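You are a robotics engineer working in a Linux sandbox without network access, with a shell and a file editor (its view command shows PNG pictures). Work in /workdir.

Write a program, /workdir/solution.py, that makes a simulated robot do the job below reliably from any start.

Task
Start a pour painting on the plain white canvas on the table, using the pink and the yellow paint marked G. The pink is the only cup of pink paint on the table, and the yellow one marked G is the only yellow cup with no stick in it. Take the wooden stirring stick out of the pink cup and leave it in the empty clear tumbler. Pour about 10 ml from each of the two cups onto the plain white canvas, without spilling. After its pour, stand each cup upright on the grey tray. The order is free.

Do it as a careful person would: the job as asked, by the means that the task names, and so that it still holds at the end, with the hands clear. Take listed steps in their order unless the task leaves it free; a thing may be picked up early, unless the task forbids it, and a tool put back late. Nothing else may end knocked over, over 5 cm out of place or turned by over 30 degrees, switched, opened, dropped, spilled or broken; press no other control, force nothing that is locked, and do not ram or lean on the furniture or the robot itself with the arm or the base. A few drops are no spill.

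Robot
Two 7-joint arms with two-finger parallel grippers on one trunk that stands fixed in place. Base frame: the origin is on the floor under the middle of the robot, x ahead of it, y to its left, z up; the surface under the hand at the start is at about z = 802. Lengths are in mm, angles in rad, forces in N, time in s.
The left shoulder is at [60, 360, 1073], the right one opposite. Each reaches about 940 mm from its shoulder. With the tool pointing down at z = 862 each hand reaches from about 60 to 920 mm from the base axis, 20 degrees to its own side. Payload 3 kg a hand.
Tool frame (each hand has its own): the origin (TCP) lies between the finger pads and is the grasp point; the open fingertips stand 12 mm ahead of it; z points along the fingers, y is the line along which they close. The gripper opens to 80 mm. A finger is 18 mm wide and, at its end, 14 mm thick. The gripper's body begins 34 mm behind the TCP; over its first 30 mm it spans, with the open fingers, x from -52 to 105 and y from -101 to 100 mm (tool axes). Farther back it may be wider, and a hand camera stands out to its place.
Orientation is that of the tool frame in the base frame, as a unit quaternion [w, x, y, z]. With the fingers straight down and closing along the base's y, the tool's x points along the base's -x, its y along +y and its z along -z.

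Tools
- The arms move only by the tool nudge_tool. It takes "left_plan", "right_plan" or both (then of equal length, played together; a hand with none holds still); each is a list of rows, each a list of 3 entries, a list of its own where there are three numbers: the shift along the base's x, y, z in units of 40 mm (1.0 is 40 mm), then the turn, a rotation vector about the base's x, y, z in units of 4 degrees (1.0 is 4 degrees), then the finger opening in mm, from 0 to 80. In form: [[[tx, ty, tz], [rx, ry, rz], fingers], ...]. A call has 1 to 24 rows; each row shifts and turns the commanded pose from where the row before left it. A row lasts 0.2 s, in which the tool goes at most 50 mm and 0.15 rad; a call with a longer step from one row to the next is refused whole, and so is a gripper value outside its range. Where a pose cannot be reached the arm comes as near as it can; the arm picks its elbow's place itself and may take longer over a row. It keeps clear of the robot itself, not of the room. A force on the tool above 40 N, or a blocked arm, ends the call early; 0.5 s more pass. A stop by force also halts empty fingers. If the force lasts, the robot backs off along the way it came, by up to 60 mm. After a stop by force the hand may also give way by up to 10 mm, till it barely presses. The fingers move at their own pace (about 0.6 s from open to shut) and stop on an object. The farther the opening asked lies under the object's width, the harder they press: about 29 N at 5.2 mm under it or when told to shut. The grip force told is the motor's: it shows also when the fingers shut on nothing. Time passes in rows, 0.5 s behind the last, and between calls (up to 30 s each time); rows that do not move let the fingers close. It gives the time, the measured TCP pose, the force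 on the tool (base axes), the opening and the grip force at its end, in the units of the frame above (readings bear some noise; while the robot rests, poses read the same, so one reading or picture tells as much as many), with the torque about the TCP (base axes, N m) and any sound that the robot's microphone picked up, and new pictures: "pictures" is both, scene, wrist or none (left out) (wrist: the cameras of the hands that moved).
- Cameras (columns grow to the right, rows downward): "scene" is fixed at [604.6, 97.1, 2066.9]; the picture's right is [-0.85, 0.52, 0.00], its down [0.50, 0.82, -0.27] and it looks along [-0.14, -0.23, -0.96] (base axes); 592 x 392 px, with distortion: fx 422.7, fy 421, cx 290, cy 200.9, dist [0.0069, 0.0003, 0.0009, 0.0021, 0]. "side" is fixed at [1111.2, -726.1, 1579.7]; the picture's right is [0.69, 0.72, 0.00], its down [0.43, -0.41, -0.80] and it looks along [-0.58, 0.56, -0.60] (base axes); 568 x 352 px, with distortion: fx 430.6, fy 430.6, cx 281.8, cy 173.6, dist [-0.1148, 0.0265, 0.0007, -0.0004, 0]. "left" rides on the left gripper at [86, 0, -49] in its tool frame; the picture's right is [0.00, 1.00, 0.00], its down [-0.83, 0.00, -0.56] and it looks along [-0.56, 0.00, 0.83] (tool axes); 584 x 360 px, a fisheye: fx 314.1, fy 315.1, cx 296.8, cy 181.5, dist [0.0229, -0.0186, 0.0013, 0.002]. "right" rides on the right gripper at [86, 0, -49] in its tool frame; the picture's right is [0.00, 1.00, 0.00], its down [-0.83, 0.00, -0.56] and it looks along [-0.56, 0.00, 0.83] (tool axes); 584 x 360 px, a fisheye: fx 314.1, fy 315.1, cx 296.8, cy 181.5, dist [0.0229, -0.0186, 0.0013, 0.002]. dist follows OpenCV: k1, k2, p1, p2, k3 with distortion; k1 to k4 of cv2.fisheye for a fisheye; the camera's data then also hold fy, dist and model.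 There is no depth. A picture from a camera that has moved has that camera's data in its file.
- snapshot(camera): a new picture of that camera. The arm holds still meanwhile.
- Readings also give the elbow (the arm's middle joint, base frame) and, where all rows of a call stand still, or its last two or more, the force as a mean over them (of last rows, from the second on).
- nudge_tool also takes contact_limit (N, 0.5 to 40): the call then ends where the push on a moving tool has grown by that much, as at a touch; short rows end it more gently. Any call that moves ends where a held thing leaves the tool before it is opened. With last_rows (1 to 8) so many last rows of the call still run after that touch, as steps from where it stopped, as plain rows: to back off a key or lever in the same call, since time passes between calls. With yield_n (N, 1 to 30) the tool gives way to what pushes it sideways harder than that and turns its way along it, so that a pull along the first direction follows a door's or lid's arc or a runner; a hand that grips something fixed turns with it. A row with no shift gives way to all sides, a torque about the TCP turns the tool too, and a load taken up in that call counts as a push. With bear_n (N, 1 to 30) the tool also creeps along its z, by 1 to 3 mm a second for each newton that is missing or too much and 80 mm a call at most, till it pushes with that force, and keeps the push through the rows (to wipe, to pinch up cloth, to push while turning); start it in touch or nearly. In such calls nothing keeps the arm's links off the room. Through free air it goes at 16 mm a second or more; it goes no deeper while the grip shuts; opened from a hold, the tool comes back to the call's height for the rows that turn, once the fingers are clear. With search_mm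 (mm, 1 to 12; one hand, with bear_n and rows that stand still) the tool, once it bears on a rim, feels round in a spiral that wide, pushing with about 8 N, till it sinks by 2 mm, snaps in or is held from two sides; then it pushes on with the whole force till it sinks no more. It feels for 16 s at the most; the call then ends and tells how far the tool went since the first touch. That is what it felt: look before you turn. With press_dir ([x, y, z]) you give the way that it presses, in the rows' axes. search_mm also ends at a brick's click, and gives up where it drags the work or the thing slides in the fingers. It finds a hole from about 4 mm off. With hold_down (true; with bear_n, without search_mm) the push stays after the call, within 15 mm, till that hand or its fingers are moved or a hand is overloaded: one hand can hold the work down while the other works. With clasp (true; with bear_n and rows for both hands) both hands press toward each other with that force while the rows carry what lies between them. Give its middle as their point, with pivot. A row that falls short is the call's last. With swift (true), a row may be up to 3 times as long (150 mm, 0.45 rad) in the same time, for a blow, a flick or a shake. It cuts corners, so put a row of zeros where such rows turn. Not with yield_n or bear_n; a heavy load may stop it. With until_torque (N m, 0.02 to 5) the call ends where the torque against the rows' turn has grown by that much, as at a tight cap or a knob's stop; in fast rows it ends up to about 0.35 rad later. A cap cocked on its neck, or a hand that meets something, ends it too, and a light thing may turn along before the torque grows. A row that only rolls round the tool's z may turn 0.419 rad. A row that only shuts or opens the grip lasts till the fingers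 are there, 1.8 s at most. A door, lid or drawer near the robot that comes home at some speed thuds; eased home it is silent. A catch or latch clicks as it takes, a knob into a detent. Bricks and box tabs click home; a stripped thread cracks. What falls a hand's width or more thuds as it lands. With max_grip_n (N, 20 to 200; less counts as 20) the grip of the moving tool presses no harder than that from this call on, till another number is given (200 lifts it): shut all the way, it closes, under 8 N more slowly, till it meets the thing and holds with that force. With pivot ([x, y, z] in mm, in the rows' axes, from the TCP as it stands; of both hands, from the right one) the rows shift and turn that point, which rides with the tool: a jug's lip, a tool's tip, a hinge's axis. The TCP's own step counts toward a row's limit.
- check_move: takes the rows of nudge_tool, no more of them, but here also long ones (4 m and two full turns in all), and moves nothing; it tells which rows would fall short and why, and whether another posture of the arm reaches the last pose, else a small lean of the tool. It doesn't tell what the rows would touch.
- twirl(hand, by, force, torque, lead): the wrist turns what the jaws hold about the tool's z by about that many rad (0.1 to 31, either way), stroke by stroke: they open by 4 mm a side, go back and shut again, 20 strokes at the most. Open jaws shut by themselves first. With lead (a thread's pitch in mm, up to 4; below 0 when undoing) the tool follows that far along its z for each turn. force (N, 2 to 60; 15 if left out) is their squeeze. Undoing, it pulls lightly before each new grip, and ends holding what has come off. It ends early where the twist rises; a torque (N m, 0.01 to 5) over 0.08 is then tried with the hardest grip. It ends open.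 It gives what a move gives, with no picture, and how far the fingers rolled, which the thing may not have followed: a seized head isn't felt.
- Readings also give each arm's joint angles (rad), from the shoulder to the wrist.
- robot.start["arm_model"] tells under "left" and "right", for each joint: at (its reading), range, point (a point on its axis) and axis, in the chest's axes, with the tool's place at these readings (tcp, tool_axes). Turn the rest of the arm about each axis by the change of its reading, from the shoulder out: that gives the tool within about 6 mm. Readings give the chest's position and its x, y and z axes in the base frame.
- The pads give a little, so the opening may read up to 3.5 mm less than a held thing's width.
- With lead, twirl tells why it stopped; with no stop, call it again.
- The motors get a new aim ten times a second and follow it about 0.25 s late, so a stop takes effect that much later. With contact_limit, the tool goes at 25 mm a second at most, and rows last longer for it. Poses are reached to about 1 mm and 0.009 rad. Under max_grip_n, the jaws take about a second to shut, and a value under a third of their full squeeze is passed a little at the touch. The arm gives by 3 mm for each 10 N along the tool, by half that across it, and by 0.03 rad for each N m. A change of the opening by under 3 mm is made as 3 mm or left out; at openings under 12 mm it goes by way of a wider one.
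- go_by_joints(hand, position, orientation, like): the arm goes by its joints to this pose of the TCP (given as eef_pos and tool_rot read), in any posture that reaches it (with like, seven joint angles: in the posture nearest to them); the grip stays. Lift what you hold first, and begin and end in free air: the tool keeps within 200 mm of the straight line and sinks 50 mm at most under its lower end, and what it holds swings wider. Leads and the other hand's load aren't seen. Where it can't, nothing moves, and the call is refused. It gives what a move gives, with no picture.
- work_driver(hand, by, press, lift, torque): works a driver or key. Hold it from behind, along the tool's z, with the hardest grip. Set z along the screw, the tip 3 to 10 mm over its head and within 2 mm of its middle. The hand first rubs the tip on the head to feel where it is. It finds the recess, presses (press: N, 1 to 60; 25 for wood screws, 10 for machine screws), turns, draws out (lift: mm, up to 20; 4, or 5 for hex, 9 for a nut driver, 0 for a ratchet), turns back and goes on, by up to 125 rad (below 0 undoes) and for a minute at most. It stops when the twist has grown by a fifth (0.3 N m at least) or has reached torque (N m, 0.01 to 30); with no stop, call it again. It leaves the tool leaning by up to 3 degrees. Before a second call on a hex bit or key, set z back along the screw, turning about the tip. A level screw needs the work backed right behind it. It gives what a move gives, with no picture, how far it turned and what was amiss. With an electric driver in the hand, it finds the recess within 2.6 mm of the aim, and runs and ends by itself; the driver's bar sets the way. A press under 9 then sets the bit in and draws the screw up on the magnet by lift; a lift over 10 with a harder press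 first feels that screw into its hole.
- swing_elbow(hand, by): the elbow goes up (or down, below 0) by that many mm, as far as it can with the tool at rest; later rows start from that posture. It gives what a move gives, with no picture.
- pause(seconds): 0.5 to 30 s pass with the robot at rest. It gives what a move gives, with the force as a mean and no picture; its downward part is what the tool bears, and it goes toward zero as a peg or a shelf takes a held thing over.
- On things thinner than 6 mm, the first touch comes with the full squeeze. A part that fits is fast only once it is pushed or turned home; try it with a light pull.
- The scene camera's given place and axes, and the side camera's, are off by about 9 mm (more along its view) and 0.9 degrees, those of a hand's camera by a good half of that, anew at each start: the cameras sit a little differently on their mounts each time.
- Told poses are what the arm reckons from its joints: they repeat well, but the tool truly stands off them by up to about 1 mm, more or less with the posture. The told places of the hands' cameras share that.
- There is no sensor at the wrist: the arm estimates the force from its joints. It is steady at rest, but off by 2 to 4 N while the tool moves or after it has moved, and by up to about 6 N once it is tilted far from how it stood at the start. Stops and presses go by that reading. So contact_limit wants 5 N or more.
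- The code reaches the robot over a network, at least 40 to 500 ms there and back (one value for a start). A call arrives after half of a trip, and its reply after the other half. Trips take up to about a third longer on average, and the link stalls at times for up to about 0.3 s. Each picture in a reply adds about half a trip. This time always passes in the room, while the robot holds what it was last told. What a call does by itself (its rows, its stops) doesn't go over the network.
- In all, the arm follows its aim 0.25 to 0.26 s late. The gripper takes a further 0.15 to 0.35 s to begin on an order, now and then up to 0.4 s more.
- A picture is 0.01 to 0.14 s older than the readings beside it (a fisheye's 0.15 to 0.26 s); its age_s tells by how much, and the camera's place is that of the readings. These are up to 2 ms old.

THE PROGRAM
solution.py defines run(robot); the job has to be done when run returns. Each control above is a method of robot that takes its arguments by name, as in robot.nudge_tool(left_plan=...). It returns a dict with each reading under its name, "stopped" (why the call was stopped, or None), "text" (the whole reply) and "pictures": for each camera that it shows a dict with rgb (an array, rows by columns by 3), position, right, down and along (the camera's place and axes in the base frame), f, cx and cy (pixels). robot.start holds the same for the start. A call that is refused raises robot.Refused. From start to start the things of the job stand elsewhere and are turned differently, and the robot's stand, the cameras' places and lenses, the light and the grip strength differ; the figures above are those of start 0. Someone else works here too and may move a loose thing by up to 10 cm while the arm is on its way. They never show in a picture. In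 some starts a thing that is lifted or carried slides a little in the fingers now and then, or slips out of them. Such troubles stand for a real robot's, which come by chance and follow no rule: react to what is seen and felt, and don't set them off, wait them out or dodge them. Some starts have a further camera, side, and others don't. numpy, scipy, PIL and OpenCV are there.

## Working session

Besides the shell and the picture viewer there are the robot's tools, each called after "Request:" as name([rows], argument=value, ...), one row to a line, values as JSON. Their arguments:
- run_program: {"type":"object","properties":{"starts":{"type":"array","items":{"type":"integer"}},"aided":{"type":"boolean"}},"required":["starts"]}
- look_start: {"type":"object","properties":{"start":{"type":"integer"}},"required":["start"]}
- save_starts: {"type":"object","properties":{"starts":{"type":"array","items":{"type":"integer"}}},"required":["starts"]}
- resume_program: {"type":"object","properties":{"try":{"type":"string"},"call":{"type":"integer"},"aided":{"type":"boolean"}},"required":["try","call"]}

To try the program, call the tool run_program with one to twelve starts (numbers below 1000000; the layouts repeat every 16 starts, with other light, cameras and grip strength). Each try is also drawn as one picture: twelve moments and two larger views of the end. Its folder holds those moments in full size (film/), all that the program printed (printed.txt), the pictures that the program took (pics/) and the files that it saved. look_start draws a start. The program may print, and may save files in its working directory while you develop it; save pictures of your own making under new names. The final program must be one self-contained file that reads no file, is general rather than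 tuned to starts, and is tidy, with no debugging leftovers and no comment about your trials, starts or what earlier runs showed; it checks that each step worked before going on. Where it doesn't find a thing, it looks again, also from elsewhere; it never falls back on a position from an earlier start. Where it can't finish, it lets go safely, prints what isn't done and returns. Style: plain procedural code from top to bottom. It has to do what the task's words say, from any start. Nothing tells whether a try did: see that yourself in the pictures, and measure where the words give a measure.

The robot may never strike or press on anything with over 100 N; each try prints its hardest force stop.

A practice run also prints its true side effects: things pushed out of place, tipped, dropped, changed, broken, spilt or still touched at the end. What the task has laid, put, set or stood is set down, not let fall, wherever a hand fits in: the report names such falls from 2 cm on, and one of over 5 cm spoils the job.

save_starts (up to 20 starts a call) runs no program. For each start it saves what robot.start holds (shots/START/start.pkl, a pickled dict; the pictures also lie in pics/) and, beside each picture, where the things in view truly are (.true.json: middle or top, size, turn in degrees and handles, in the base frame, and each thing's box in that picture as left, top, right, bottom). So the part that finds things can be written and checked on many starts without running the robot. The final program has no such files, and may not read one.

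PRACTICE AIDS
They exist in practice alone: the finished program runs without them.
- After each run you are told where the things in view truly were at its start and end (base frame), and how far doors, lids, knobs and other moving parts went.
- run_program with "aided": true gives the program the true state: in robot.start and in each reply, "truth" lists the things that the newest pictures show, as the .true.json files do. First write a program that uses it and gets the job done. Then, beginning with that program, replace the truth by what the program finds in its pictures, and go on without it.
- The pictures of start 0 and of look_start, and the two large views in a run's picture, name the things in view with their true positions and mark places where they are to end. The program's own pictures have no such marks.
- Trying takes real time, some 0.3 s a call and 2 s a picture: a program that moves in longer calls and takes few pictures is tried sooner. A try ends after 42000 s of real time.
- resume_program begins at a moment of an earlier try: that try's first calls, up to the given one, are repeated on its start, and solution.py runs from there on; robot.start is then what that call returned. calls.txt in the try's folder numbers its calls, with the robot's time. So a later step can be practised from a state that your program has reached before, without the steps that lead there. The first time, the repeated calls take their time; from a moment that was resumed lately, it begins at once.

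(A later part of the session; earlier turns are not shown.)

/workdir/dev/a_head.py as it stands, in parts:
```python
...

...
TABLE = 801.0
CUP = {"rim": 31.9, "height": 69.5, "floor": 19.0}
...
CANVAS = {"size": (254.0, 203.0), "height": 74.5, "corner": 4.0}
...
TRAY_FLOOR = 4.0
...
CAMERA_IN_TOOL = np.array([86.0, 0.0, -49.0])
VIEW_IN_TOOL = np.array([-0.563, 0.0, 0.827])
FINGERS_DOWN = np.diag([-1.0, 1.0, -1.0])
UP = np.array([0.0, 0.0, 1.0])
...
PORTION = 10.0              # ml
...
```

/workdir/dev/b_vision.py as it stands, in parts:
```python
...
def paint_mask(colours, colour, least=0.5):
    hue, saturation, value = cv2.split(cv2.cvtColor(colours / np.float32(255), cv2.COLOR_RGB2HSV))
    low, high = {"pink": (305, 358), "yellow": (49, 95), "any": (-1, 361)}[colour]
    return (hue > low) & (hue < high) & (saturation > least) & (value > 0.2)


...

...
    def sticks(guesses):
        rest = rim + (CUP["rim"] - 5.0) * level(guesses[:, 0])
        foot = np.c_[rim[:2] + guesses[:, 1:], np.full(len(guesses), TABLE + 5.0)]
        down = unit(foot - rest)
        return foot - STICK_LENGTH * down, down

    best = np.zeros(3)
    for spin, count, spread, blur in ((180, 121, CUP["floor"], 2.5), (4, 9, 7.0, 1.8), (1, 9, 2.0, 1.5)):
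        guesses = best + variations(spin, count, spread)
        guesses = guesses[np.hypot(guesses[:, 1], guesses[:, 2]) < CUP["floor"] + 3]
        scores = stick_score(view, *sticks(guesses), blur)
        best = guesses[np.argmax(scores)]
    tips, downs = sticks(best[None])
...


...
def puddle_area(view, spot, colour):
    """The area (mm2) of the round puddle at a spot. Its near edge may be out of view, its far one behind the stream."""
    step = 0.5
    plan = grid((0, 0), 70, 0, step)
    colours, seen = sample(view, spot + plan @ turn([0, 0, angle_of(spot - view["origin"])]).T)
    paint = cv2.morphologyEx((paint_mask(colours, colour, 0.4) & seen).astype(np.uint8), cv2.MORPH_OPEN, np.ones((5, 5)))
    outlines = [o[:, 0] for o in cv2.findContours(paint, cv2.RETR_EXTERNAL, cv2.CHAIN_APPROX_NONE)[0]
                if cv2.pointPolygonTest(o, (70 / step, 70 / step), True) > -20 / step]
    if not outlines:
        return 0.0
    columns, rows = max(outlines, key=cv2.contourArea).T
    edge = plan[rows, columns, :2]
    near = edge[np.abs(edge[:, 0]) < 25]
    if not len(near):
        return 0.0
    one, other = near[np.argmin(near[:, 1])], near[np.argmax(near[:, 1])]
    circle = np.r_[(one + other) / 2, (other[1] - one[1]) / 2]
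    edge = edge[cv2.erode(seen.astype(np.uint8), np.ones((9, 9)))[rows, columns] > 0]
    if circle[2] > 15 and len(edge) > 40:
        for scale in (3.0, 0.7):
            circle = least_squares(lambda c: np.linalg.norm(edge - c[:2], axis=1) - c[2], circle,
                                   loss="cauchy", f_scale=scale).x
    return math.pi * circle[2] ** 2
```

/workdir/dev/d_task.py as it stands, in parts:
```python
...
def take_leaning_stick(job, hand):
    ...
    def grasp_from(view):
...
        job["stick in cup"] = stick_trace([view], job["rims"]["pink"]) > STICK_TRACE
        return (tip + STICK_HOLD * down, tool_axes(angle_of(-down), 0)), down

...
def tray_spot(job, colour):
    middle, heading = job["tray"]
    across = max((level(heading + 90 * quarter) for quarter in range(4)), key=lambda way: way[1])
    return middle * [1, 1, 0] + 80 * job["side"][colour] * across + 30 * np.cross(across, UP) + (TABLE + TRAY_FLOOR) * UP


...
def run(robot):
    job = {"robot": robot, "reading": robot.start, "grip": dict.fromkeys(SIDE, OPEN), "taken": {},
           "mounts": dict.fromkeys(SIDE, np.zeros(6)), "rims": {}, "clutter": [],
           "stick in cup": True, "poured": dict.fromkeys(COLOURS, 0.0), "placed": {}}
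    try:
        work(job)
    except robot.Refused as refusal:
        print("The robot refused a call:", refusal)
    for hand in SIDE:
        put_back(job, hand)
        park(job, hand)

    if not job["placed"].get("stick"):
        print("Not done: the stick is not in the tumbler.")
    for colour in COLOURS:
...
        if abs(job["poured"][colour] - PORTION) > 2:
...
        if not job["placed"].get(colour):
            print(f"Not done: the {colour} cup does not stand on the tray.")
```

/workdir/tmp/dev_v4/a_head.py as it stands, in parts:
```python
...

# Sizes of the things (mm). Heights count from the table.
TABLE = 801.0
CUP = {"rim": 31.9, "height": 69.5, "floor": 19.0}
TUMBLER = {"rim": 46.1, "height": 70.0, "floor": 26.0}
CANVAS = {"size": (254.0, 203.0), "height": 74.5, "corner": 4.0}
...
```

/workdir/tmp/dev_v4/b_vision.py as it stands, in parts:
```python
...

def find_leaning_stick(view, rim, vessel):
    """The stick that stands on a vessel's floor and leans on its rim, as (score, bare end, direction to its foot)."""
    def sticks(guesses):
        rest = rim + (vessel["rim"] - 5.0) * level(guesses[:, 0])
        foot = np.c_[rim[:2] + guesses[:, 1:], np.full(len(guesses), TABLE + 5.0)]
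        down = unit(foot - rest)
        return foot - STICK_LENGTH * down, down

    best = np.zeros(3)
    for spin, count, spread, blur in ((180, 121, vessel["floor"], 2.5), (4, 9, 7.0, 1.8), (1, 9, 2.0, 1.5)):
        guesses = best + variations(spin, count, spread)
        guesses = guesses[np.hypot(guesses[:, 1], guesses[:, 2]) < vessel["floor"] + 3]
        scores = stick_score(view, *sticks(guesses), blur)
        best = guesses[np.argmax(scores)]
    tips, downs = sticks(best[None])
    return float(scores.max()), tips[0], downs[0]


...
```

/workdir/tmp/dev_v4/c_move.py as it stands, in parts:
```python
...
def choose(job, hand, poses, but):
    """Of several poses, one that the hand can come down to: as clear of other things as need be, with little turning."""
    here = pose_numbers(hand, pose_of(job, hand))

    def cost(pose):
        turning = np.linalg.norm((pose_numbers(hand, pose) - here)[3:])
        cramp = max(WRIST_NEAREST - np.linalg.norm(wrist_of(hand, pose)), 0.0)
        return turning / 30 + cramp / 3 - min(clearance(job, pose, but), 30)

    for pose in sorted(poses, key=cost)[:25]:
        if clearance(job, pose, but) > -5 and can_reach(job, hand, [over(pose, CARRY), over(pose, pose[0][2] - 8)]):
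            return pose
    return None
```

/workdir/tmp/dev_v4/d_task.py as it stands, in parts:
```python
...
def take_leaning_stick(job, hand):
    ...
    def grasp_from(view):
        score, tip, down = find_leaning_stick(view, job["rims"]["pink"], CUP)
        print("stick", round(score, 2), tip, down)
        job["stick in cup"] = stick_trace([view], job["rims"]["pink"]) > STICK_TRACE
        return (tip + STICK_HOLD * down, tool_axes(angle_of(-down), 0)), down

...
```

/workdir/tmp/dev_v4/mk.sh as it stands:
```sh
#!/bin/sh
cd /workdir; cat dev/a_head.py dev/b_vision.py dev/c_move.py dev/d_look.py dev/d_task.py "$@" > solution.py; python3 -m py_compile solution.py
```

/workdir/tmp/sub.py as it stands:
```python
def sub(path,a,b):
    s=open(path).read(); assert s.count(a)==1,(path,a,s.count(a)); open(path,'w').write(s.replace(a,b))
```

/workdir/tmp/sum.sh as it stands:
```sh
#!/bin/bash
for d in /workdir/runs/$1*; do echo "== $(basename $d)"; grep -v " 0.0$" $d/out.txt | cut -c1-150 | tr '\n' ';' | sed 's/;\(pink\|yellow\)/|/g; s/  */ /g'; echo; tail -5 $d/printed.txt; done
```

```bash
cd /workdir && bash tmp/sum.sh 020 | sed 's/stick 0[^;]*;/S;/g; s/lying \(0\...\)[0-9]*/lying \1/g'
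```

```text
== 020_start21
S;S;S;lying 0.75 [ 304.5 -375.6 803. ] [1. 0.2 0. ];S;lying 0.74 [ 304.1 -375.7 803. ] [1. 0.2 0. ];S;lying 0.76 [ 304.3 -375.5 803. ] [1. 0.2 0. ];grasp [ 506.8 -270. 856. 0. 30. 41.4] 36;slab tray 0.81 0.8 [-2.1 0.4 0. ];down at [-0.2 0.1 0.3] [-0.7, 1.1, 2.0];S;lying 0.76 [ 304.3 -375.5 803. ] [1. 0.2 0. ];S;lying 0.76 [ 304.1 -376. 803. ] [1. 0.2 0. ];S;lying 0.75 [ 304.2 -375.6 803. ] [1. 0.2 0. ];S;lying 0.76 [ 304.5 -375.5 803. ] [1. 0.2 0. ];Not done: the stick is not in the tumbler.;Not done: 0 ml of yellow are on the canvas, not 10.;
== 020_start25
S;S;S;lying 0.79 [ 300.6 -181.7 803. ] [ 1. -0.1 0. ];S;lying 0.78 [ 300.8 -181.3 803. ] [ 1. -0.1 0. ];S;lying 0.81 [ 301.2 -181.8 803. ] [ 1. -0.1 0. ];grasp [ 456.5 -169.5 856. 0. 30. 40.6] 37;slab tray 0.78 0.77 [2.9 2.9 0. ];down at [ 0.3 -0.2 0.3] [-1.0, -0.9, 0.1];S;lying 0.80 [ 301.6 -181.6 803. ] [ 1. -0.1 0. ];touch [ 371.4 -189. 815.4 0.2 30.1 -5.6] [0.5, -0.1, -0.3];down at [0.3 0.4 1.4] [0.7, -0.8, -0.1];S;lying 0.73 [ 403.7 -163.6 803. ] [ 1. -0.1 0. ];touch [ 414.8 -163.4 812.6 -0.5 0.3 -5.5] [1.6, 1.1, -0.6];slant -90.32179728350063 None [ 191.5 -267. 891. 0. 42. 14.9];down at [-0.4 -0.6 -1. ] [-0.1, -2.1, 0.3];Not done: 0 ml of yellow are on the canvas, not 10.;
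== 020_start26
S;S;S;lying 0.81 [ 256.8 -328.2 803. ] [1. 0.2 0. ];S;lying 0.82 [ 256.5 -327.9 803. ] [1. 0.1 0. ];S;lying 0.81 [ 256.4 -327.9 803. ] [1. 0.1 0. ];grasp [ 457.2 -270. 856. -0. 30. 42.8] 35;slab tray 0.77 0.78 [0.4 2.9 0. ];down at [ 0.8 0. -1. ] [-0.3, -1.1, -0.5];S;lying 0.82 [ 256.3 -328. 803. ] [1. 0.2 0. ];touch [ 276.2 -324.7 815.1 -0.1 30.4 8.9] [0.7, -0.8, 0.3];down at [ 0.1 -0.4 0.8] [-0.7, 0.7, 1.2];S;lying 0.74 [ 402.9 -279. 803. ] [1. 0.1 0. ];touch [ 413.3 -276.7 812.7 -0. -0.2 8.3] [-1.2, -0.1, -0.1];slant -89.7713890602205 None [ 264. -529.4 891. -0. 42. 14.2];down at [ 0.9 -0.1 1. ] [1.1, 0.2, 1.4];Not done: 0 ml of yellow are on the canvas, not 10.;
```

```bash
cd /workdir && rm -rf tmp/dev_v4 && cp -r dev tmp/dev_v4 && cat > tmp/e.py <<'E'
import re
exec(open('tmp/sub.py').read())
for f in ('dev/d_look.py','dev/d_task.py'):
    out=[l for l in open(f) if not re.match(r'\s*print\(("(slab|still|down at|stick|lying|slant|grasp|touch)"|colour, round)',l)]
    open(f,'w').write(''.join(out))
sub('dev/d_task.py','score, tip, down = find_leaning_stick(view, job["rims"]["pink"], CUP)','tip, down = find_leaning_stick(view, job["rims"]["pink"])')
sub('dev/b_vision.py','''def find_leaning_stick(view, rim, vessel):
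    """The stick that stands on a vessel's floor and leans on its rim, as (score, bare end, direction to its foot)."""''','''def find_leaning_stick(view, rim):
    """The stick that stands on a cup's floor and leans on its rim, as (bare end, direction to its foot)."""''')
sub('dev/b_vision.py','rest = rim + (vessel["rim"] - 5.0)','rest = rim + (CUP["rim"] - 5.0)')
s=open('dev/b_vision.py').read().replace('vessel["floor"]','CUP["floor"]'); open('dev/b_vision.py','w').write(s)
sub('dev/b_vision.py','    return float(scores.max()), tips[0], downs[0]\n','    return tips[0], downs[0]\n')
sub('dev/a_head.py','TUMBLER = {"rim": 46.1, "height": 70.0, "floor": 26.0}','TUMBLER = {"rim": 46.1, "height": 70.0}')
sub('dev/a_head.py','# Sizes of the things (mm). Heights count from the table.','# Sizes of the things (mm). Heights count from the table; rims and floors are given by their radii.')
sub('dev/d_task.py','''        if abs(job["poured"][colour] - PORTION) > 2:
            print(f"Not done: {job['poured'][colour]:.0f} ml of {colour} are on the canvas, not {PORTION:.0f}.")
''','''        print(f"About {job['poured'][colour]:.1f} ml of {colour} are on the canvas.")
        if abs(job["poured"][colour] - PORTION) > 2:
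            print(f"Not done: that is not the {PORTION:.0f} ml asked for.")
''')
E
python3 tmp/e.py; sh dev/mk.sh; grep -n "print(" solution.py; wc solution.py; awk 'length>120{print FILENAME": "FNR": "length}' solution.py; python3 - <<'E'
import ast,collections
t=ast.parse(open('/workdir/solution.py').read())
loads=collections.Counter(n.id for n in ast.walk(t) if isinstance(n,ast.Name) and isinstance(n.ctx,ast.Load))
top=[n.name for n in t.body if isinstance(n,ast.FunctionDef)]+[x.id for n in t.body if isinstance(n,ast.Assign) for tt in n.targets for x in ast.walk(tt) if isinstance(x,ast.Name)]+[a.asname or a.name for n in t.body if isinstance(n,(ast.Import,ast.ImportFrom)) for a in n.names]
print('unused top',[n for n in top if not loads[n]])
import builtins
for f in t.body:
    if isinstance(f,ast.FunctionDef):
        st={n.id for n in ast.walk(f) if isinstance(n,ast.Name) and isinstance(n.ctx,ast.Store)}|{a.arg for a in ast.walk(f) if isinstance(a,ast.arg)}|{n.name for n in ast.walk(f) if isinstance(n,ast.FunctionDef) and n is not f}
        ld={n.id for n in ast.walk(f) if isinstance(n,ast.Name) and isinstance(n.ctx,ast.Load)}
        if st-ld-{'_'}: print(f.name,'unused',st-ld-{'_'})
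        if ld-st-set(top)-set(dir(builtins)): print(f.name,'undefined',ld-st-set(top)-set(dir(builtins)))
E
```

```text
983:        print("Not found:", ", ".join(missed))
1012:        print("The robot refused a call:", refusal)
1018:        print("Not done: the stick is not in the tumbler.")
1020:        print(f"About {job['poured'][colour]:.1f} ml of {colour} are on the canvas.")
1022:            print(f"Not done: that is not the {PORTION:.0f} ml asked for.")
1024:            print(f"Not done: the {colour} cup does not stand on the tray.")
 1024  6162 47624 solution.py
solution.py: 410: 121
solution.py: 566: 121
solution.py: 940: 121
unused top ['run', 'VIEW_IN_TOOL']
run undefined {'refusal'}
```

```bash
cd /workdir && cat > tmp/e.py <<'E'
exec(open('tmp/sub.py').read())
sub('dev/a_head.py','VIEW_IN_TOOL = np.array([-0.563, 0.0, 0.827])\n','')
sub('dev/b_vision.py','''    paint = cv2.morphologyEx((paint_mask(colours, colour, 0.4) & seen).astype(np.uint8), cv2.MORPH_OPEN, np.ones((5, 5)))
''','''    paint = (paint_mask(colours, colour, 0.4) & seen).astype(np.uint8)
    paint = cv2.morphologyEx(paint, cv2.MORPH_OPEN, np.ones((5, 5)))
''')
sub('dev/c_move.py','"""Of several poses, one that the hand can come down to: as clear of other things as need be, with little turning."""','"""Of several poses, one that the hand can come down to, clear of other things and with little turning."""')
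sub('dev/d_task.py','''    return middle * [1, 1, 0] + 80 * job["side"][colour] * across + 30 * np.cross(across, UP) + (TABLE + TRAY_FLOOR) * UP
''','''    spot = middle + 80 * job["side"][colour] * across + 30 * np.cross(across, UP)
    return spot * [1, 1, 0] + (TABLE + TRAY_FLOOR) * UP
''')
E
python3 tmp/e.py; sh dev/mk.sh; awk 'length>120{print FNR": "length}' solution.py; md5sum solution.py
```

```text
b33a3cafdc2c219606d812c9d237c6ce  solution.py
```

Request:
run_program(starts=[31,37,1008,2049,4242,50003,70006,123463,250009,400011,654333,999998])

```text
start 31: the program ran to its end; ended at 456 s after 231 calls; force stops 0; side effects: none; picture: runs/021_start31/film.png
truly, at the start (base frame, mm): pink-tipped cup-g stirring stick middle [443.0, -267.0, 853.0], turned -12.0 degrees; plastic tumbler middle [332.0, -364.0, 836.0], turned -82.0 degrees; paint cup middle [459.0, -270.0, 836.0], turned -90.0 degrees; white canvas middle [842.0, -7.0, 868.0], turned -91.0 degrees; drip tray middle [340.0, -10.0, 811.0], turned -90.0 degrees; paint cup middle [462.0, 357.0, 835.0], turned -80.0 degrees; yellow-tipped cup-p stirring stick middle [644.0, 249.0, 854.0], turned 36.0 degrees; orange-tipped cup-a stirring stick middle [625.0, -361.0, 856.0], turned -108.0 degrees; yellow-tipped cup-a stirring stick middle [634.0, -448.0, 856.0], turned -114.0 degrees; orange-tipped cup-g stirring stick middle [634.0, 72.0, 856.0], turned 99.0 degrees; paint cup middle [620.0, -377.0, 837.0], turned -90.0 degrees; paint cup middle [631.0, 89.0, 837.0], turned -90.0 degrees; paint cup middle [656.0, 258.0, 837.0], turned -90.0 degrees; paint cup middle [628.0, -463.0, 837.0], turned -90.0 degrees; paper cup middle [724.0, 138.0, 831.0], turned -58.0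 degrees; orange-tipped cup-p stirring stick middle [660.0, 337.0, 854.0], turned -150.0 degrees
truly, at the end (base frame, mm): pink-tipped cup-g stirring stick middle [319.0, -361.0, 848.0], turned -19.0 degrees; plastic tumbler middle [332.0, -364.0, 836.0], turned -82.0 degrees; paint cup middle [371.0, -90.0, 839.0], turned -105.0 degrees; white canvas middle [842.0, -7.0, 868.0], turned -91.0 degrees; drip tray middle [340.0, -10.0, 811.0], turned -90.0 degrees; paint cup middle [372.0, 71.0, 839.0], turned -78.0 degrees; orange-tipped cup-a stirring stick middle [625.0, -361.0, 856.0], turned -108.0 degrees; orange-tipped cup-p stirring stick middle [660.0, 337.0, 854.0], turned -150.0 degrees; yellow-tipped cup-a stirring stick middle [634.0, -448.0, 856.0], turned -114.0 degrees; paint cup middle [620.0, -377.0, 837.0], turned -90.0 degrees; plastic tumbler middle [631.0, 410.0, 838.0], turned -90.0 degrees; yellow-tipped cup-p stirring stick middle [644.0, 249.0, 854.0], turned 36.0 degrees; paint cup middle [647.0, 330.0, 837.0], turned -90.0 degrees; paint cup middle [628.0, -463.0, 837.0], turned -90.0 degrees; teal-tipped stirring stick middle [734.0, 415.0, 848.0], turned -129.0 degrees; paint cup middle [656.0, 258.0, 837.0], turned -90.0 degrees
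About 10.0 ml of pink are on the canvas.
About 10.4 ml of yellow are on the canvas.

start 37: the program ran to its end; ended at 397 s after 226 calls; force stops 0; side effects: spilled 8 ml, which were soaked up; picture: runs/021_start37/film.png
truly, at the start (base frame, mm): pink-tipped cup-g stirring stick middle [493.0, -267.0, 853.0], turned -12.0 degrees; plastic tumbler middle [388.0, -491.0, 836.0], turned 121.0 degrees; paint cup middle [509.0, -270.0, 836.0], turned -90.0 degrees; white canvas middle [892.0, -7.0, 868.0], turned -91.0 degrees; drip tray middle [390.0, -10.0, 811.0], turned -90.0 degrees; paint cup middle [505.0, 471.0, 835.0], turned 63.0 degrees; orange-tipped cup-a stirring stick middle [675.0, -361.0, 856.0], turned -108.0 degrees; yellow-tipped cup-a stirring stick middle [685.0, -448.0, 856.0], turned -114.0 degrees; paint cup middle [670.0, -377.0, 837.0], turned -90.0 degrees; paint cup middle [678.0, -463.0, 837.0], turned -90.0 degrees; yellow-tipped cup-l stirring stick middle [694.0, -192.0, 854.0], turned -147.0 degrees
truly, at the end (base frame, mm): pink-tipped cup-g stirring stick middle [375.0, -490.0, 848.0], turned -9.0 degrees; plastic tumbler middle [388.0, -491.0, 836.0], turned 121.0 degrees; paint cup middle [421.0, -89.0, 839.0], turned -109.0 degrees; white canvas middle [892.0, -7.0, 868.0], turned -91.0 degrees; drip tray middle [390.0, -10.0, 811.0], turned -90.0 degrees; paint cup middle [421.0, 71.0, 839.0], turned 70.0 degrees; orange-tipped cup-a stirring stick middle [675.0, -361.0, 856.0], turned -108.0 degrees; yellow-tipped cup-a stirring stick middle [685.0, -448.0, 856.0], turned -114.0 degrees; orange-tipped cup-p stirring stick middle [710.0, 337.0, 854.0], turned -150.0 degrees; paint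 cup middle [670.0, -377.0, 837.0], turned -90.0 degrees; plastic tumbler middle [681.0, 410.0, 838.0], turned -90.0 degrees; yellow-tipped cup-p stirring stick middle [694.0, 249.0, 854.0], turned 36.0 degrees; paint cup middle [697.0, 330.0, 837.0], turned -90.0 degrees; paint cup middle [678.0, -463.0, 837.0], turned -90.0 degrees; paint cup middle [706.0, 258.0, 837.0], turned -90.0 degrees; teal-tipped stirring stick middle [784.0, 415.0, 848.0], turned -129.0 degrees
About 9.8 ml of pink are on the canvas.
About 9.5 ml of yellow are on the canvas.

start 1008: the program ran to its end; ended at 425 s after 232 calls; force stops 0; side effects: none; picture: runs/021_start1008/film.png
truly, at the start (base frame, mm): pink-tipped cup-g stirring stick middle [443.0, -267.0, 853.0], turned -12.0 degrees; plastic tumbler middle [337.0, -426.0, 836.0], turned 18.0 degrees; paint cup middle [459.0, -270.0, 836.0], turned -90.0 degrees; white canvas middle [842.0, -7.0, 868.0], turned -91.0 degrees; drip tray middle [326.0, -6.0, 811.0], turned -87.0 degrees; paint cup middle [344.0, 341.0, 835.0], turned -45.0 degrees; orange-tipped cup-a stirring stick middle [625.0, -361.0, 856.0], turned -108.0 degrees; paint cup middle [620.0, -377.0, 837.0], turned -90.0 degrees; yellow-tipped cup-a stirring stick middle [635.0, -448.0, 856.0], turned -114.0 degrees; yellow-tipped cup-l stirring stick middle [644.0, -192.0, 854.0], turned -147.0 degrees; paint cup middle [632.0, -200.0, 837.0], turned -90.0 degrees; paint cup middle [628.0, -463.0, 837.0], turned -90.0 degrees; orange-tipped cup-l stirring stick middle [616.0, -129.0, 854.0], turned -9.0 degrees; paper cup middle [725.0, -313.0, 831.0], turned -90.0 degrees; orange-tipped cup-g stirring stick middle [634.0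, 73.0, 856.0], turned 99.0 degrees; yellow-tipped cup-p stirring stick middle [644.0, 249.0, 854.0], turned 36.0 degrees
truly, at the end (base frame, mm): pink-tipped cup-g stirring stick middle [322.0, -428.0, 849.0], turned -12.0 degrees; plastic tumbler middle [337.0, -426.0, 836.0], turned 18.0 degrees; paint cup middle [361.0, -84.0, 839.0], turned -104.0 degrees; white canvas middle [842.0, -7.0, 868.0], turned -91.0 degrees; drip tray middle [326.0, -6.0, 811.0], turned -87.0 degrees; paint cup middle [349.0, 75.0, 839.0], turned -107.0 degrees; orange-tipped cup-a stirring stick middle [625.0, -361.0, 856.0], turned -108.0 degrees; orange-tipped cup-p stirring stick middle [660.0, 337.0, 854.0], turned -150.0 degrees; yellow-tipped cup-a stirring stick middle [635.0, -448.0, 856.0], turned -114.0 degrees; paint cup middle [620.0, -377.0, 837.0], turned -90.0 degrees; plastic tumbler middle [631.0, 410.0, 838.0], turned -90.0 degrees; yellow-tipped cup-p stirring stick middle [644.0, 249.0, 854.0], turned 36.0 degrees; paint cup middle [647.0, 330.0, 837.0], turned -90.0 degrees; paint cup middle [628.0, -463.0, 837.0], turned -90.0 degrees; teal-tipped stirring stick middle [734.0, 415.0, 848.0], turned -129.0 degrees; paint cup middle [656.0, 258.0, 837.0], turned -90.0 degrees
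About 9.9 ml of pink are on the canvas.
About 9.6 ml of yellow are on the canvas.

start 2049: the program ran to its end; ended at 424 s after 227 calls; force stops 0; side effects: none; picture: runs/021_start2049/film.png
truly, at the start (base frame, mm): pink-tipped cup-g stirring stick middle [443.0, -267.0, 853.0], turned -12.0 degrees; plastic tumbler middle [319.0, -518.0, 836.0], turned -144.0 degrees; paint cup middle [459.0, -270.0, 836.0], turned -90.0 degrees; white canvas middle [842.0, -7.0, 868.0], turned -91.0 degrees; drip tray middle [333.0, -31.0, 812.0], turned 6.0 degrees; paint cup middle [379.0, 282.0, 835.0], turned 47.0 degrees; orange-tipped cup-a stirring stick middle [625.0, -361.0, 856.0], turned -108.0 degrees; paint cup middle [620.0, -377.0, 837.0], turned -90.0 degrees; yellow-tipped cup-a stirring stick middle [634.0, -448.0, 856.0], turned -114.0 degrees; orange-tipped cup-g stirring stick middle [634.0, 72.0, 856.0], turned 99.0 degrees; paint cup middle [628.0, -463.0, 837.0], turned -90.0 degrees; yellow-tipped cup-l stirring stick middle [644.0, -192.0, 854.0], turned -147.0 degrees; paint cup middle [631.0, 89.0, 837.0], turned -90.0 degrees; orange-tipped cup-l stirring stick middle [616.0, -129.0, 854.0], turned -9.0 degrees; paint cup middle [632.0, -200.0, 837.0], turned -90.0 degrees
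truly, at the end (base frame, mm): pink-tipped cup-g stirring stick middle [302.0, -519.0, 846.0], turned -23.0 degrees; plastic tumbler middle [319.0, -518.0, 836.0], turned -144.0 degrees; paint cup middle [372.0, -108.0, 840.0], turned -106.0 degrees; white canvas middle [842.0, -7.0, 868.0], turned -91.0 degrees; drip tray middle [333.0, -31.0, 812.0], turned 6.0 degrees; paint cup middle [352.0, 51.0, 840.0], turned -5.0 degrees; orange-tipped cup-a stirring stick middle [625.0, -361.0, 856.0], turned -108.0 degrees; orange-tipped cup-p stirring stick middle [660.0, 337.0, 854.0], turned -150.0 degrees; yellow-tipped cup-a stirring stick middle [634.0, -448.0, 856.0], turned -114.0 degrees; paint cup middle [620.0, -377.0, 837.0], turned -90.0 degrees; plastic tumbler middle [631.0, 410.0, 838.0], turned -90.0 degrees; yellow-tipped cup-p stirring stick middle [644.0, 249.0, 854.0], turned 36.0 degrees; paint cup middle [647.0, 330.0, 837.0], turned -90.0 degrees; paint cup middle [628.0, -463.0, 837.0], turned -90.0 degrees; teal-tipped stirring stick middle [734.0, 415.0, 848.0], turned -129.0 degrees; paint cup middle [656.0, 258.0, 837.0], turned -90.0 degrees
About 9.9 ml of pink are on the canvas.
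About 9.8 ml of yellow are on the canvas.

start 4242: the program ran to its end; ended at 462 s after 231 calls; force stops 0; side effects: none; picture: runs/021_start4242/film.png
truly, at the start (base frame, mm): pink-tipped cup-g stirring stick middle [443.0, -217.0, 853.0], turned -12.0 degrees; plastic tumbler middle [436.0, -366.0, 836.0], turned 108.0 degrees; paint cup middle [459.0, -220.0, 836.0], turned -90.0 degrees; white canvas middle [842.0, 43.0, 868.0], turned -91.0 degrees; drip tray middle [340.0, 40.0, 811.0], turned -90.0 degrees; paint cup middle [540.0, 450.0, 837.0], turned 5.0 degrees; orange-tipped cup-a stirring stick middle [625.0, -311.0, 856.0], turned -108.0 degrees; orange-tipped cup-g stirring stick middle [634.0, 123.0, 856.0], turned 99.0 degrees; paint cup middle [620.0, -327.0, 837.0], turned -90.0 degrees; yellow-tipped cup-a stirring stick middle [635.0, -398.0, 856.0], turned -114.0 degrees; yellow-tipped cup-l stirring stick middle [644.0, -142.0, 854.0], turned -147.0 degrees; paint cup middle [631.0, 139.0, 837.0], turned -90.0 degrees; paint cup middle [632.0, -150.0, 837.0], turned -90.0 degrees; orange-tipped cup-l stirring stick middle [616.0, -79.0, 854.0], turned -9.0 degrees; paint cup middle [628.0, -413.0, 837.0], turned -90.0 degrees; paint cup middle [631.0, -81.0, 837.0], turned -90.0 degrees
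truly, at the end (base frame, mm): pink-tipped cup-g stirring stick middle [423.0, -360.0, 848.0], turned -15.0 degrees; plastic tumbler middle [436.0, -366.0, 836.0], turned 108.0 degrees; paint cup middle [373.0, -39.0, 839.0], turned -95.0 degrees; white canvas middle [842.0, 43.0, 868.0], turned -91.0 degrees; drip tray middle [340.0, 40.0, 811.0], turned -90.0 degrees; paint cup middle [370.0, 120.0, 839.0], turned -166.0 degrees; yellow-tipped cup-a stirring stick middle [635.0, -398.0, 856.0], turned -114.0 degrees; orange-tipped cup-a stirring stick middle [625.0, -311.0, 856.0], turned -108.0 degrees; orange-tipped cup-p stirring stick middle [660.0, 387.0, 854.0], turned -150.0 degrees; yellow-tipped cup-p stirring stick middle [644.0, 299.0, 854.0], turned 36.0 degrees; paint cup middle [620.0, -327.0, 837.0], turned -90.0 degrees; paint cup middle [628.0, -413.0, 837.0], turned -90.0 degrees; paint cup middle [647.0, 380.0, 837.0], turned -90.0 degrees; paint cup middle [656.0, 308.0, 837.0], turned -90.0 degrees; plastic tumbler middle [631.0, 460.0, 838.0], turned -90.0 degrees; teal-tipped stirring stick middle [734.0, 465.0, 848.0], turned -129.0 degrees
About 9.8 ml of pink are on the canvas.
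About 9.6 ml of yellow are on the canvas.

start 50003: the program ran to its end; ended at 445 s after 231 calls; force stops 0; side effects: none; picture: runs/021_start50003/film.png
truly, at the start (base frame, mm): pink-tipped cup-g stirring stick middle [493.0, -317.0, 853.0], turned -12.0 degrees; plastic tumbler middle [403.0, -405.0, 836.0], turned -124.0 degrees; paint cup middle [509.0, -320.0, 836.0], turned -90.0 degrees; white canvas middle [892.0, -57.0, 868.0], turned -91.0 degrees; drip tray middle [390.0, -60.0, 811.0], turned -90.0 degrees; paint cup middle [306.0, 204.0, 835.0], turned -58.0 degrees; orange-tipped cup-a stirring stick middle [675.0, -411.0, 856.0], turned -108.0 degrees; paint cup middle [670.0, -427.0, 837.0], turned -90.0 degrees; yellow-tipped cup-a stirring stick middle [685.0, -498.0, 856.0], turned -114.0 degrees; paint cup middle [678.0, -513.0, 837.0], turned -90.0 degrees; yellow-tipped cup-l stirring stick middle [694.0, -242.0, 854.0], turned -147.0 degrees; paint cup middle [682.0, -250.0, 837.0], turned -90.0 degrees; orange-tipped cup-l stirring stick middle [666.0, -179.0, 854.0], turned -9.0 degrees; paper cup middle [775.0, -363.0, 831.0], turned -90.0 degrees; paper cup middle [782.0, -428.0, 831.0], turned -80.0 degrees; paint cup middle [681.0, -181.0, 837.0], turned -90.0 degrees
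truly, at the end (base frame, mm): pink-tipped cup-g stirring stick middle [391.0, -397.0, 848.0], turned -10.0 degrees; plastic tumbler middle [403.0, -405.0, 836.0], turned -124.0 degrees; paint cup middle [423.0, -141.0, 839.0], turned -110.0 degrees; white canvas middle [892.0, -57.0, 868.0], turned -91.0 degrees; drip tray middle [390.0, -60.0, 811.0], turned -90.0 degrees; paint cup middle [420.0, 20.0, 839.0], turned -9.0 degrees; orange-tipped cup-a stirring stick middle [675.0, -411.0, 856.0], turned -108.0 degrees; orange-tipped cup-p stirring stick middle [710.0, 287.0, 854.0], turned -150.0 degrees; plastic tumbler middle [681.0, 360.0, 838.0], turned -90.0 degrees; paint cup middle [670.0, -427.0, 837.0], turned -90.0 degrees; yellow-tipped cup-a stirring stick middle [685.0, -498.0, 856.0], turned -114.0 degrees; yellow-tipped cup-l stirring stick middle [694.0, -242.0, 854.0], turned -147.0 degrees; paint cup middle [697.0, 280.0, 837.0], turned -90.0 degrees; paint cup middle [682.0, -250.0, 837.0], turned -90.0 degrees; teal-tipped stirring stick middle [784.0, 365.0, 848.0], turned -129.0 degrees; yellow-tipped cup-p stirring stick middle [694.0, 199.0, 854.0], turned 36.0 degrees
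About 9.9 ml of pink are on the canvas.
About 9.7 ml of yellow are on the canvas.

start 70006: the program ran to its end; ended at 490 s after 226 calls; force stops 0; side effects: none; picture: runs/021_start70006/film.png
truly, at the start (base frame, mm): pink-tipped cup-g stirring stick middle [443.0, -267.0, 853.0], turned -12.0 degrees; plastic tumbler middle [388.0, -451.0, 836.0], turned -99.0 degrees; paint cup middle [459.0, -270.0, 836.0], turned -90.0 degrees; white canvas middle [842.0, -7.0, 868.0], turned -91.0 degrees; drip tray middle [310.0, 9.0, 811.0], turned 92.0 degrees; paint cup middle [431.0, 260.0, 835.0], turned -130.0 degrees; orange-tipped cup-g stirring stick middle [634.0, 72.0, 856.0], turned 99.0 degrees; paint cup middle [631.0, 89.0, 837.0], turned -90.0 degrees; paper cup middle [714.0, 65.0, 831.0], turned -82.0 degrees; yellow-tipped cup-p stirring stick middle [644.0, 249.0, 854.0], turned 36.0 degrees; paper cup middle [724.0, 138.0, 831.0], turned -58.0 degrees; paint cup middle [656.0, 258.0, 837.0], turned -90.0 degrees; orange-tipped cup-l stirring stick middle [616.0, -129.0, 854.0], turned -9.0 degrees; paper cup middle [714.0, -91.0, 831.0], turned -75.0 degrees; orange-tipped cup-p stirring stick middle [660.0, 337.0, 854.0], turned -150.0 degrees; paper cup middle [731.0, 294.0, 831.0], turned -70.0 degrees
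truly, at the end (base frame, mm): pink-tipped cup-g stirring stick middle [375.0, -448.0, 845.0], turned -12.0 degrees; plastic tumbler middle [388.0, -451.0, 836.0], turned -99.0 degrees; paint cup middle [344.0, -70.0, 839.0], turned -116.0 degrees; white canvas middle [842.0, -7.0, 868.0], turned -91.0 degrees; drip tray middle [310.0, 9.0, 811.0], turned 92.0 degrees; paint cup middle [338.0, 90.0, 839.0], turned -99.0 degrees; orange-tipped cup-a stirring stick middle [625.0, -361.0, 856.0], turned -108.0 degrees; orange-tipped cup-p stirring stick middle [660.0, 337.0, 854.0], turned -150.0 degrees; yellow-tipped cup-a stirring stick middle [634.0, -448.0, 856.0], turned -114.0 degrees; paint cup middle [620.0, -377.0, 837.0], turned -90.0 degrees; plastic tumbler middle [631.0, 410.0, 838.0], turned -90.0 degrees; yellow-tipped cup-p stirring stick middle [644.0, 249.0, 854.0], turned 36.0 degrees; paint cup middle [647.0, 330.0, 837.0], turned -90.0 degrees; paint cup middle [628.0, -463.0, 837.0], turned -90.0 degrees; teal-tipped stirring stick middle [734.0, 415.0, 848.0], turned -129.0 degrees; paint cup middle [656.0, 258.0, 837.0], turned -90.0 degrees
About 10.2 ml of pink are on the canvas.
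About 9.7 ml of yellow are on the canvas.

start 123463: the program ran to its end; ended at 397 s after 226 calls; force stops 0; side effects: none; picture: runs/021_start123463/film.png
truly, at the start (base frame, mm): pink-tipped cup-g stirring stick middle [443.0, -317.0, 853.0], turned -12.0 degrees; plastic tumbler middle [427.0, -508.0, 836.0], turned -69.0 degrees; paint cup middle [459.0, -320.0, 836.0], turned -90.0 degrees; white canvas middle [842.0, -57.0, 868.0], turned -91.0 degrees; drip tray middle [340.0, -60.0, 811.0], turned -90.0 degrees; paint cup middle [421.0, 312.0, 835.0], turned 133.0 degrees; orange-tipped cup-g stirring stick middle [634.0, 22.0, 856.0], turned 99.0 degrees; paint cup middle [631.0, 39.0, 837.0], turned -90.0 degrees; orange-tipped cup-a stirring stick middle [625.0, -411.0, 856.0], turned -108.0 degrees; yellow-tipped cup-a stirring stick middle [634.0, -498.0, 856.0], turned -114.0 degrees; yellow-tipped cup-p stirring stick middle [644.0, 199.0, 854.0], turned 36.0 degrees; paper cup middle [714.0, 15.0, 831.0], turned -82.0 degrees; paint cup middle [620.0, -427.0, 837.0], turned -90.0 degrees; paper cup middle [724.0, 88.0, 831.0], turned -58.0 degrees; paint cup middle [628.0, -513.0, 837.0], turned -90.0 degrees; paint cup middle [656.0, 208.0, 837.0], turned -90.0 degrees
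truly, at the end (base frame, mm): pink-tipped cup-g stirring stick middle [414.0, -504.0, 848.0], turned -7.0 degrees; plastic tumbler middle [427.0, -508.0, 836.0], turned -69.0 degrees; paint cup middle [370.0, -140.0, 839.0], turned -107.0 degrees; white canvas middle [842.0, -57.0, 868.0], turned -91.0 degrees; drip tray middle [340.0, -60.0, 811.0], turned -90.0 degrees; paint cup middle [368.0, 21.0, 839.0], turned 78.0 degrees; orange-tipped cup-a stirring stick middle [625.0, -411.0, 856.0], turned -108.0 degrees; orange-tipped cup-p stirring stick middle [660.0, 287.0, 854.0], turned -150.0 degrees; plastic tumbler middle [631.0, 360.0, 838.0], turned -90.0 degrees; paint cup middle [620.0, -427.0, 837.0], turned -90.0 degrees; yellow-tipped cup-a stirring stick middle [634.0, -498.0, 856.0], turned -114.0 degrees; yellow-tipped cup-l stirring stick middle [644.0, -242.0, 854.0], turned -147.0 degrees; teal-tipped stirring stick middle [734.0, 365.0, 848.0], turned -129.0 degrees; paint cup middle [647.0, 280.0, 837.0], turned -90.0 degrees; paint cup middle [632.0, -250.0, 837.0], turned -90.0 degrees; plastic tumbler middle [724.0, 353.0, 838.0], turned -90.0 degrees
About 9.7 ml of pink are on the canvas.
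About 9.6 ml of yellow are on the canvas.

start 250009: the program ran to its end; ended at 393 s after 231 calls; force stops 0; side effects: none; picture: runs/021_start250009/film.png
truly, at the start (base frame, mm): pink-tipped cup-g stirring stick middle [443.0, -167.0, 853.0], turned -12.0 degrees; plastic tumbler middle [248.0, -253.0, 836.0], turned 141.0 degrees; paint cup middle [459.0, -170.0, 836.0], turned -90.0 degrees; white canvas middle [842.0, 93.0, 868.0], turned -91.0 degrees; drip tray middle [340.0, 90.0, 811.0], turned -90.0 degrees; paint cup middle [419.0, 332.0, 835.0], turned 159.0 degrees; orange-tipped cup-g stirring stick middle [634.0, 173.0, 856.0], turned 99.0 degrees; paint cup middle [631.0, 189.0, 837.0], turned -90.0 degrees; paper cup middle [714.0, 166.0, 831.0], turned -82.0 degrees; paper cup middle [724.0, 238.0, 831.0], turned -58.0 degrees; yellow-tipped cup-p stirring stick middle [644.0, 349.0, 854.0], turned 36.0 degrees; orange-tipped cup-a stirring stick middle [625.0, -261.0, 856.0], turned -108.0 degrees; yellow-tipped cup-a stirring stick middle [635.0, -348.0, 856.0], turned -114.0 degrees; paint cup middle [656.0, 358.0, 837.0], turned -90.0 degrees; paint cup middle [620.0, -277.0, 837.0], turned -90.0 degrees; orange-tipped cup-l stirring stick middle [616.0, -29.0, 854.0], turned -9.0 degrees
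truly, at the end (base frame, mm): pink-tipped cup-g stirring stick middle [235.0, -259.0, 846.0], turned 8.0 degrees; plastic tumbler middle [248.0, -253.0, 836.0], turned 141.0 degrees; paint cup middle [371.0, 9.0, 839.0], turned -95.0 degrees; white canvas middle [842.0, 93.0, 868.0], turned -91.0 degrees; drip tray middle [340.0, 90.0, 811.0], turned -90.0 degrees; paint cup middle [371.0, 168.0, 839.0], turned 176.0 degrees; yellow-tipped cup-a stirring stick middle [635.0, -348.0, 856.0], turned -114.0 degrees; yellow-tipped cup-p stirring stick middle [644.0, 349.0, 854.0], turned 36.0 degrees; orange-tipped cup-p stirring stick middle [660.0, 437.0, 854.0], turned -150.0 degrees; orange-tipped cup-a stirring stick middle [625.0, -261.0, 856.0], turned -108.0 degrees; paint cup middle [628.0, -363.0, 837.0], turned -90.0 degrees; paint cup middle [656.0, 358.0, 837.0], turned -90.0 degrees; paint cup middle [647.0, 430.0, 837.0], turned -90.0 degrees; paint cup middle [620.0, -277.0, 837.0], turned -90.0 degrees; paper cup middle [731.0, 394.0, 831.0], turned -70.0 degrees; plastic tumbler middle [631.0, 510.0, 838.0], turned -90.0 degrees
About 9.7 ml of pink are on the canvas.
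About 10.0 ml of yellow are on the canvas.

start 400011: the program ran to its end; ended at 422 s after 231 calls; force stops 0; side effects: none; picture: runs/021_start400011/film.png
truly, at the start (base frame, mm): pink-tipped cup-g stirring stick middle [493.0, -217.0, 853.0], turned -12.0 degrees; plastic tumbler middle [430.0, -422.0, 836.0], turned 117.0 degrees; paint cup middle [509.0, -220.0, 836.0], turned -90.0 degrees; white canvas middle [892.0, 43.0, 868.0], turned -91.0 degrees; drip tray middle [391.0, 94.0, 812.0], turned -179.0 degrees; paint cup middle [287.0, 352.0, 835.0], turned 134.0 degrees; orange-tipped cup-g stirring stick middle [684.0, 122.0, 856.0], turned 99.0 degrees; paint cup middle [681.0, 139.0, 837.0], turned -90.0 degrees; orange-tipped cup-a stirring stick middle [675.0, -311.0, 856.0], turned -108.0 degrees; paint cup middle [670.0, -327.0, 837.0], turned -90.0 degrees; yellow-tipped cup-p stirring stick middle [694.0, 299.0, 854.0], turned 36.0 degrees; yellow-tipped cup-a stirring stick middle [685.0, -398.0, 856.0], turned -114.0 degrees; paper cup middle [764.0, 115.0, 831.0], turned -82.0 degrees; orange-tipped cup-l stirring stick middle [666.0, -79.0, 854.0], turned -9.0 degrees; paint cup middle [678.0, -413.0, 837.0], turned -90.0 degrees; yellow-tipped cup-l stirring stick middle [694.0, -142.0, 854.0], turned -147.0 degrees
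truly, at the end (base frame, mm): pink-tipped cup-g stirring stick middle [417.0, -421.0, 848.0], turned -11.0 degrees; plastic tumbler middle [430.0, -422.0, 836.0], turned 117.0 degrees; paint cup middle [424.0, 11.0, 840.0], turned -94.0 degrees; white canvas middle [892.0, 43.0, 868.0], turned -91.0 degrees; drip tray middle [391.0, 94.0, 812.0], turned -179.0 degrees; paint cup middle [418.0, 174.0, 840.0], turned 136.0 degrees; yellow-tipped cup-a stirring stick middle [685.0, -398.0, 856.0], turned -114.0 degrees; orange-tipped cup-a stirring stick middle [675.0, -311.0, 856.0], turned -108.0 degrees; orange-tipped cup-p stirring stick middle [710.0, 387.0, 854.0], turned -150.0 degrees; yellow-tipped cup-p stirring stick middle [694.0, 299.0, 854.0], turned 36.0 degrees; paint cup middle [670.0, -327.0, 837.0], turned -90.0 degrees; paint cup middle [678.0, -413.0, 837.0], turned -90.0 degrees; paint cup middle [697.0, 380.0, 837.0], turned -90.0 degrees; plastic tumbler middle [681.0, 460.0, 838.0], turned -90.0 degrees; paint cup middle [706.0, 308.0, 837.0], turned -90.0 degrees; teal-tipped stirring stick middle [784.0, 465.0, 848.0], turned -129.0 degrees
About 9.7 ml of pink are on the canvas.
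About 9.6 ml of yellow are on the canvas.

start 654333: the program ran to its end; ended at 420 s after 232 calls; force stops 0; side effects: none; picture: runs/021_start654333/film.png
truly, at the start (base frame, mm): pink-tipped cup-g stirring stick middle [443.0, -267.0, 853.0], turned -12.0 degrees; plastic tumbler middle [242.0, -277.0, 836.0], turned 90.0 degrees; paint cup middle [459.0, -270.0, 836.0], turned -90.0 degrees; white canvas middle [842.0, -7.0, 868.0], turned -91.0 degrees; drip tray middle [340.0, -10.0, 811.0], turned -90.0 degrees; paint cup middle [354.0, 397.0, 835.0], turned 84.0 degrees; orange-tipped cup-g stirring stick middle [634.0, 73.0, 856.0], turned 99.0 degrees; paint cup middle [631.0, 89.0, 837.0], turned -90.0 degrees; yellow-tipped cup-p stirring stick middle [644.0, 249.0, 854.0], turned 36.0 degrees; paper cup middle [714.0, 66.0, 831.0], turned -82.0 degrees; paper cup middle [724.0, 138.0, 831.0], turned -58.0 degrees; paint cup middle [656.0, 258.0, 837.0], turned -90.0 degrees; orange-tipped cup-a stirring stick middle [625.0, -361.0, 856.0], turned -108.0 degrees; orange-tipped cup-p stirring stick middle [660.0, 337.0, 854.0], turned -150.0 degrees; orange-tipped cup-l stirring stick middle [616.0, -129.0, 854.0], turned -9.0 degrees; paper cup middle [731.0, 294.0, 831.0], turned -70.0 degrees
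truly, at the end (base frame, mm): pink-tipped cup-g stirring stick middle [229.0, -282.0, 848.0], turned 11.0 degrees; plastic tumbler middle [242.0, -277.0, 836.0], turned 90.0 degrees; paint cup middle [369.0, -89.0, 839.0], turned -104.0 degrees; white canvas middle [842.0, -7.0, 868.0], turned -91.0 degrees; drip tray middle [340.0, -10.0, 811.0], turned -90.0 degrees; paint cup middle [371.0, 70.0, 839.0], turned 94.0 degrees; orange-tipped cup-a stirring stick middle [625.0, -361.0, 856.0], turned -108.0 degrees; orange-tipped cup-p stirring stick middle [660.0, 337.0, 854.0], turned -150.0 degrees; yellow-tipped cup-a stirring stick middle [635.0, -448.0, 856.0], turned -114.0 degrees; paint cup middle [620.0, -377.0, 837.0], turned -90.0 degrees; plastic tumbler middle [631.0, 410.0, 838.0], turned -90.0 degrees; yellow-tipped cup-p stirring stick middle [644.0, 249.0, 854.0], turned 36.0 degrees; paint cup middle [647.0, 330.0, 837.0], turned -90.0 degrees; paint cup middle [628.0, -463.0, 837.0], turned -90.0 degrees; teal-tipped stirring stick middle [734.0, 415.0, 848.0], turned -129.0 degrees; paint cup middle [656.0, 258.0, 837.0], turned -90.0 degrees
About 9.7 ml of pink are on the canvas.
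About 10.0 ml of yellow are on the canvas.

start 999998: the program ran to its end; ended at 438 s after 230 calls; force stops 0; side effects: none; picture: runs/021_start999998/film.png
truly, at the start (base frame, mm): pink-tipped cup-g stirring stick middle [443.0, -217.0, 853.0], turned -12.0 degrees; plastic tumbler middle [458.0, -386.0, 836.0], turned 123.0 degrees; paint cup middle [459.0, -220.0, 836.0], turned -90.0 degrees; white canvas middle [842.0, 43.0, 868.0], turned -91.0 degrees; drip tray middle [360.0, 40.0, 812.0], turned -88.0 degrees; paint cup middle [320.0, 461.0, 835.0], turned 106.0 degrees; orange-tipped cup-g stirring stick middle [634.0, 122.0, 856.0], turned 99.0 degrees; yellow-tipped cup-p stirring stick middle [644.0, 299.0, 854.0], turned 36.0 degrees; paint cup middle [631.0, 139.0, 837.0], turned -90.0 degrees; paper cup middle [724.0, 188.0, 831.0], turned -58.0 degrees; paint cup middle [656.0, 308.0, 837.0], turned -90.0 degrees; paper cup middle [714.0, 115.0, 831.0], turned -82.0 degrees; orange-tipped cup-p stirring stick middle [660.0, 387.0, 854.0], turned -150.0 degrees; paper cup middle [731.0, 344.0, 831.0], turned -70.0 degrees; paint cup middle [647.0, 380.0, 837.0], turned -90.0 degrees; orange-tipped cup-a stirring stick middle [625.0, -311.0, 856.0], turned -108.0 degrees
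truly, at the end (base frame, mm): pink-tipped cup-g stirring stick middle [447.0, -379.0, 845.0], turned -23.0 degrees; plastic tumbler middle [458.0, -386.0, 836.0], turned 123.0 degrees; paint cup middle [395.0, -40.0, 840.0], turned -96.0 degrees; white canvas middle [842.0, 43.0, 868.0], turned -91.0 degrees; drip tray middle [360.0, 40.0, 812.0], turned -88.0 degrees; paint cup middle [384.0, 118.0, 840.0], turned 91.0 degrees; yellow-tipped cup-a stirring stick middle [635.0, -398.0, 856.0], turned -114.0 degrees; orange-tipped cup-a stirring stick middle [625.0, -311.0, 856.0], turned -108.0 degrees; orange-tipped cup-p stirring stick middle [660.0, 387.0, 854.0], turned -150.0 degrees; yellow-tipped cup-p stirring stick middle [644.0, 299.0, 854.0], turned 36.0 degrees; paint cup middle [647.0, 380.0, 837.0], turned -90.0 degrees; paint cup middle [620.0, -327.0, 837.0], turned -90.0 degrees; paint cup middle [628.0, -413.0, 837.0], turned -90.0 degrees; paint cup middle [656.0, 308.0, 837.0], turned -90.0 degrees; plastic tumbler middle [631.0, 460.0, 838.0], turned -90.0 degrees; teal-tipped stirring stick middle [734.0, 465.0, 848.0], turned -129.0 degrees
About 9.8 ml of pink are on the canvas.
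About 10.2 ml of yellow are on the canvas.
```

```bash
cd /workdir && for d in runs/021*; do echo "$d: $(tr '\n' ' ' < $d/printed.txt)"; done
```

```text
runs/021_start1008: About 9.9 ml of pink are on the canvas. About 9.6 ml of yellow are on the canvas. 
runs/021_start123463: About 9.7 ml of pink are on the canvas. About 9.6 ml of yellow are on the canvas. 
runs/021_start2049: About 9.9 ml of pink are on the canvas. About 9.8 ml of yellow are on the canvas. 
runs/021_start250009: About 9.7 ml of pink are on the canvas. About 10.0 ml of yellow are on the canvas. 
runs/021_start31: About 10.0 ml of pink are on the canvas. About 10.4 ml of yellow are on the canvas. 
runs/021_start37: About 9.8 ml of pink are on the canvas. About 9.5 ml of yellow are on the canvas. 
runs/021_start400011: About 9.7 ml of pink are on the canvas. About 9.6 ml of yellow are on the canvas. 
runs/021_start4242: About 9.8 ml of pink are on the canvas. About 9.6 ml of yellow are on the canvas. 
runs/021_start50003: About 9.9 ml of pink are on the canvas. About 9.7 ml of yellow are on the canvas. 
runs/021_start654333: About 9.7 ml of pink are on the canvas. About 10.0 ml of yellow are on the canvas. 
runs/021_start70006: About 10.2 ml of pink are on the canvas. About 9.7 ml of yellow are on the canvas. 
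runs/021_start999998: About 9.8 ml of pink are on the canvas. About 10.2 ml of yellow are on the canvas. 
```

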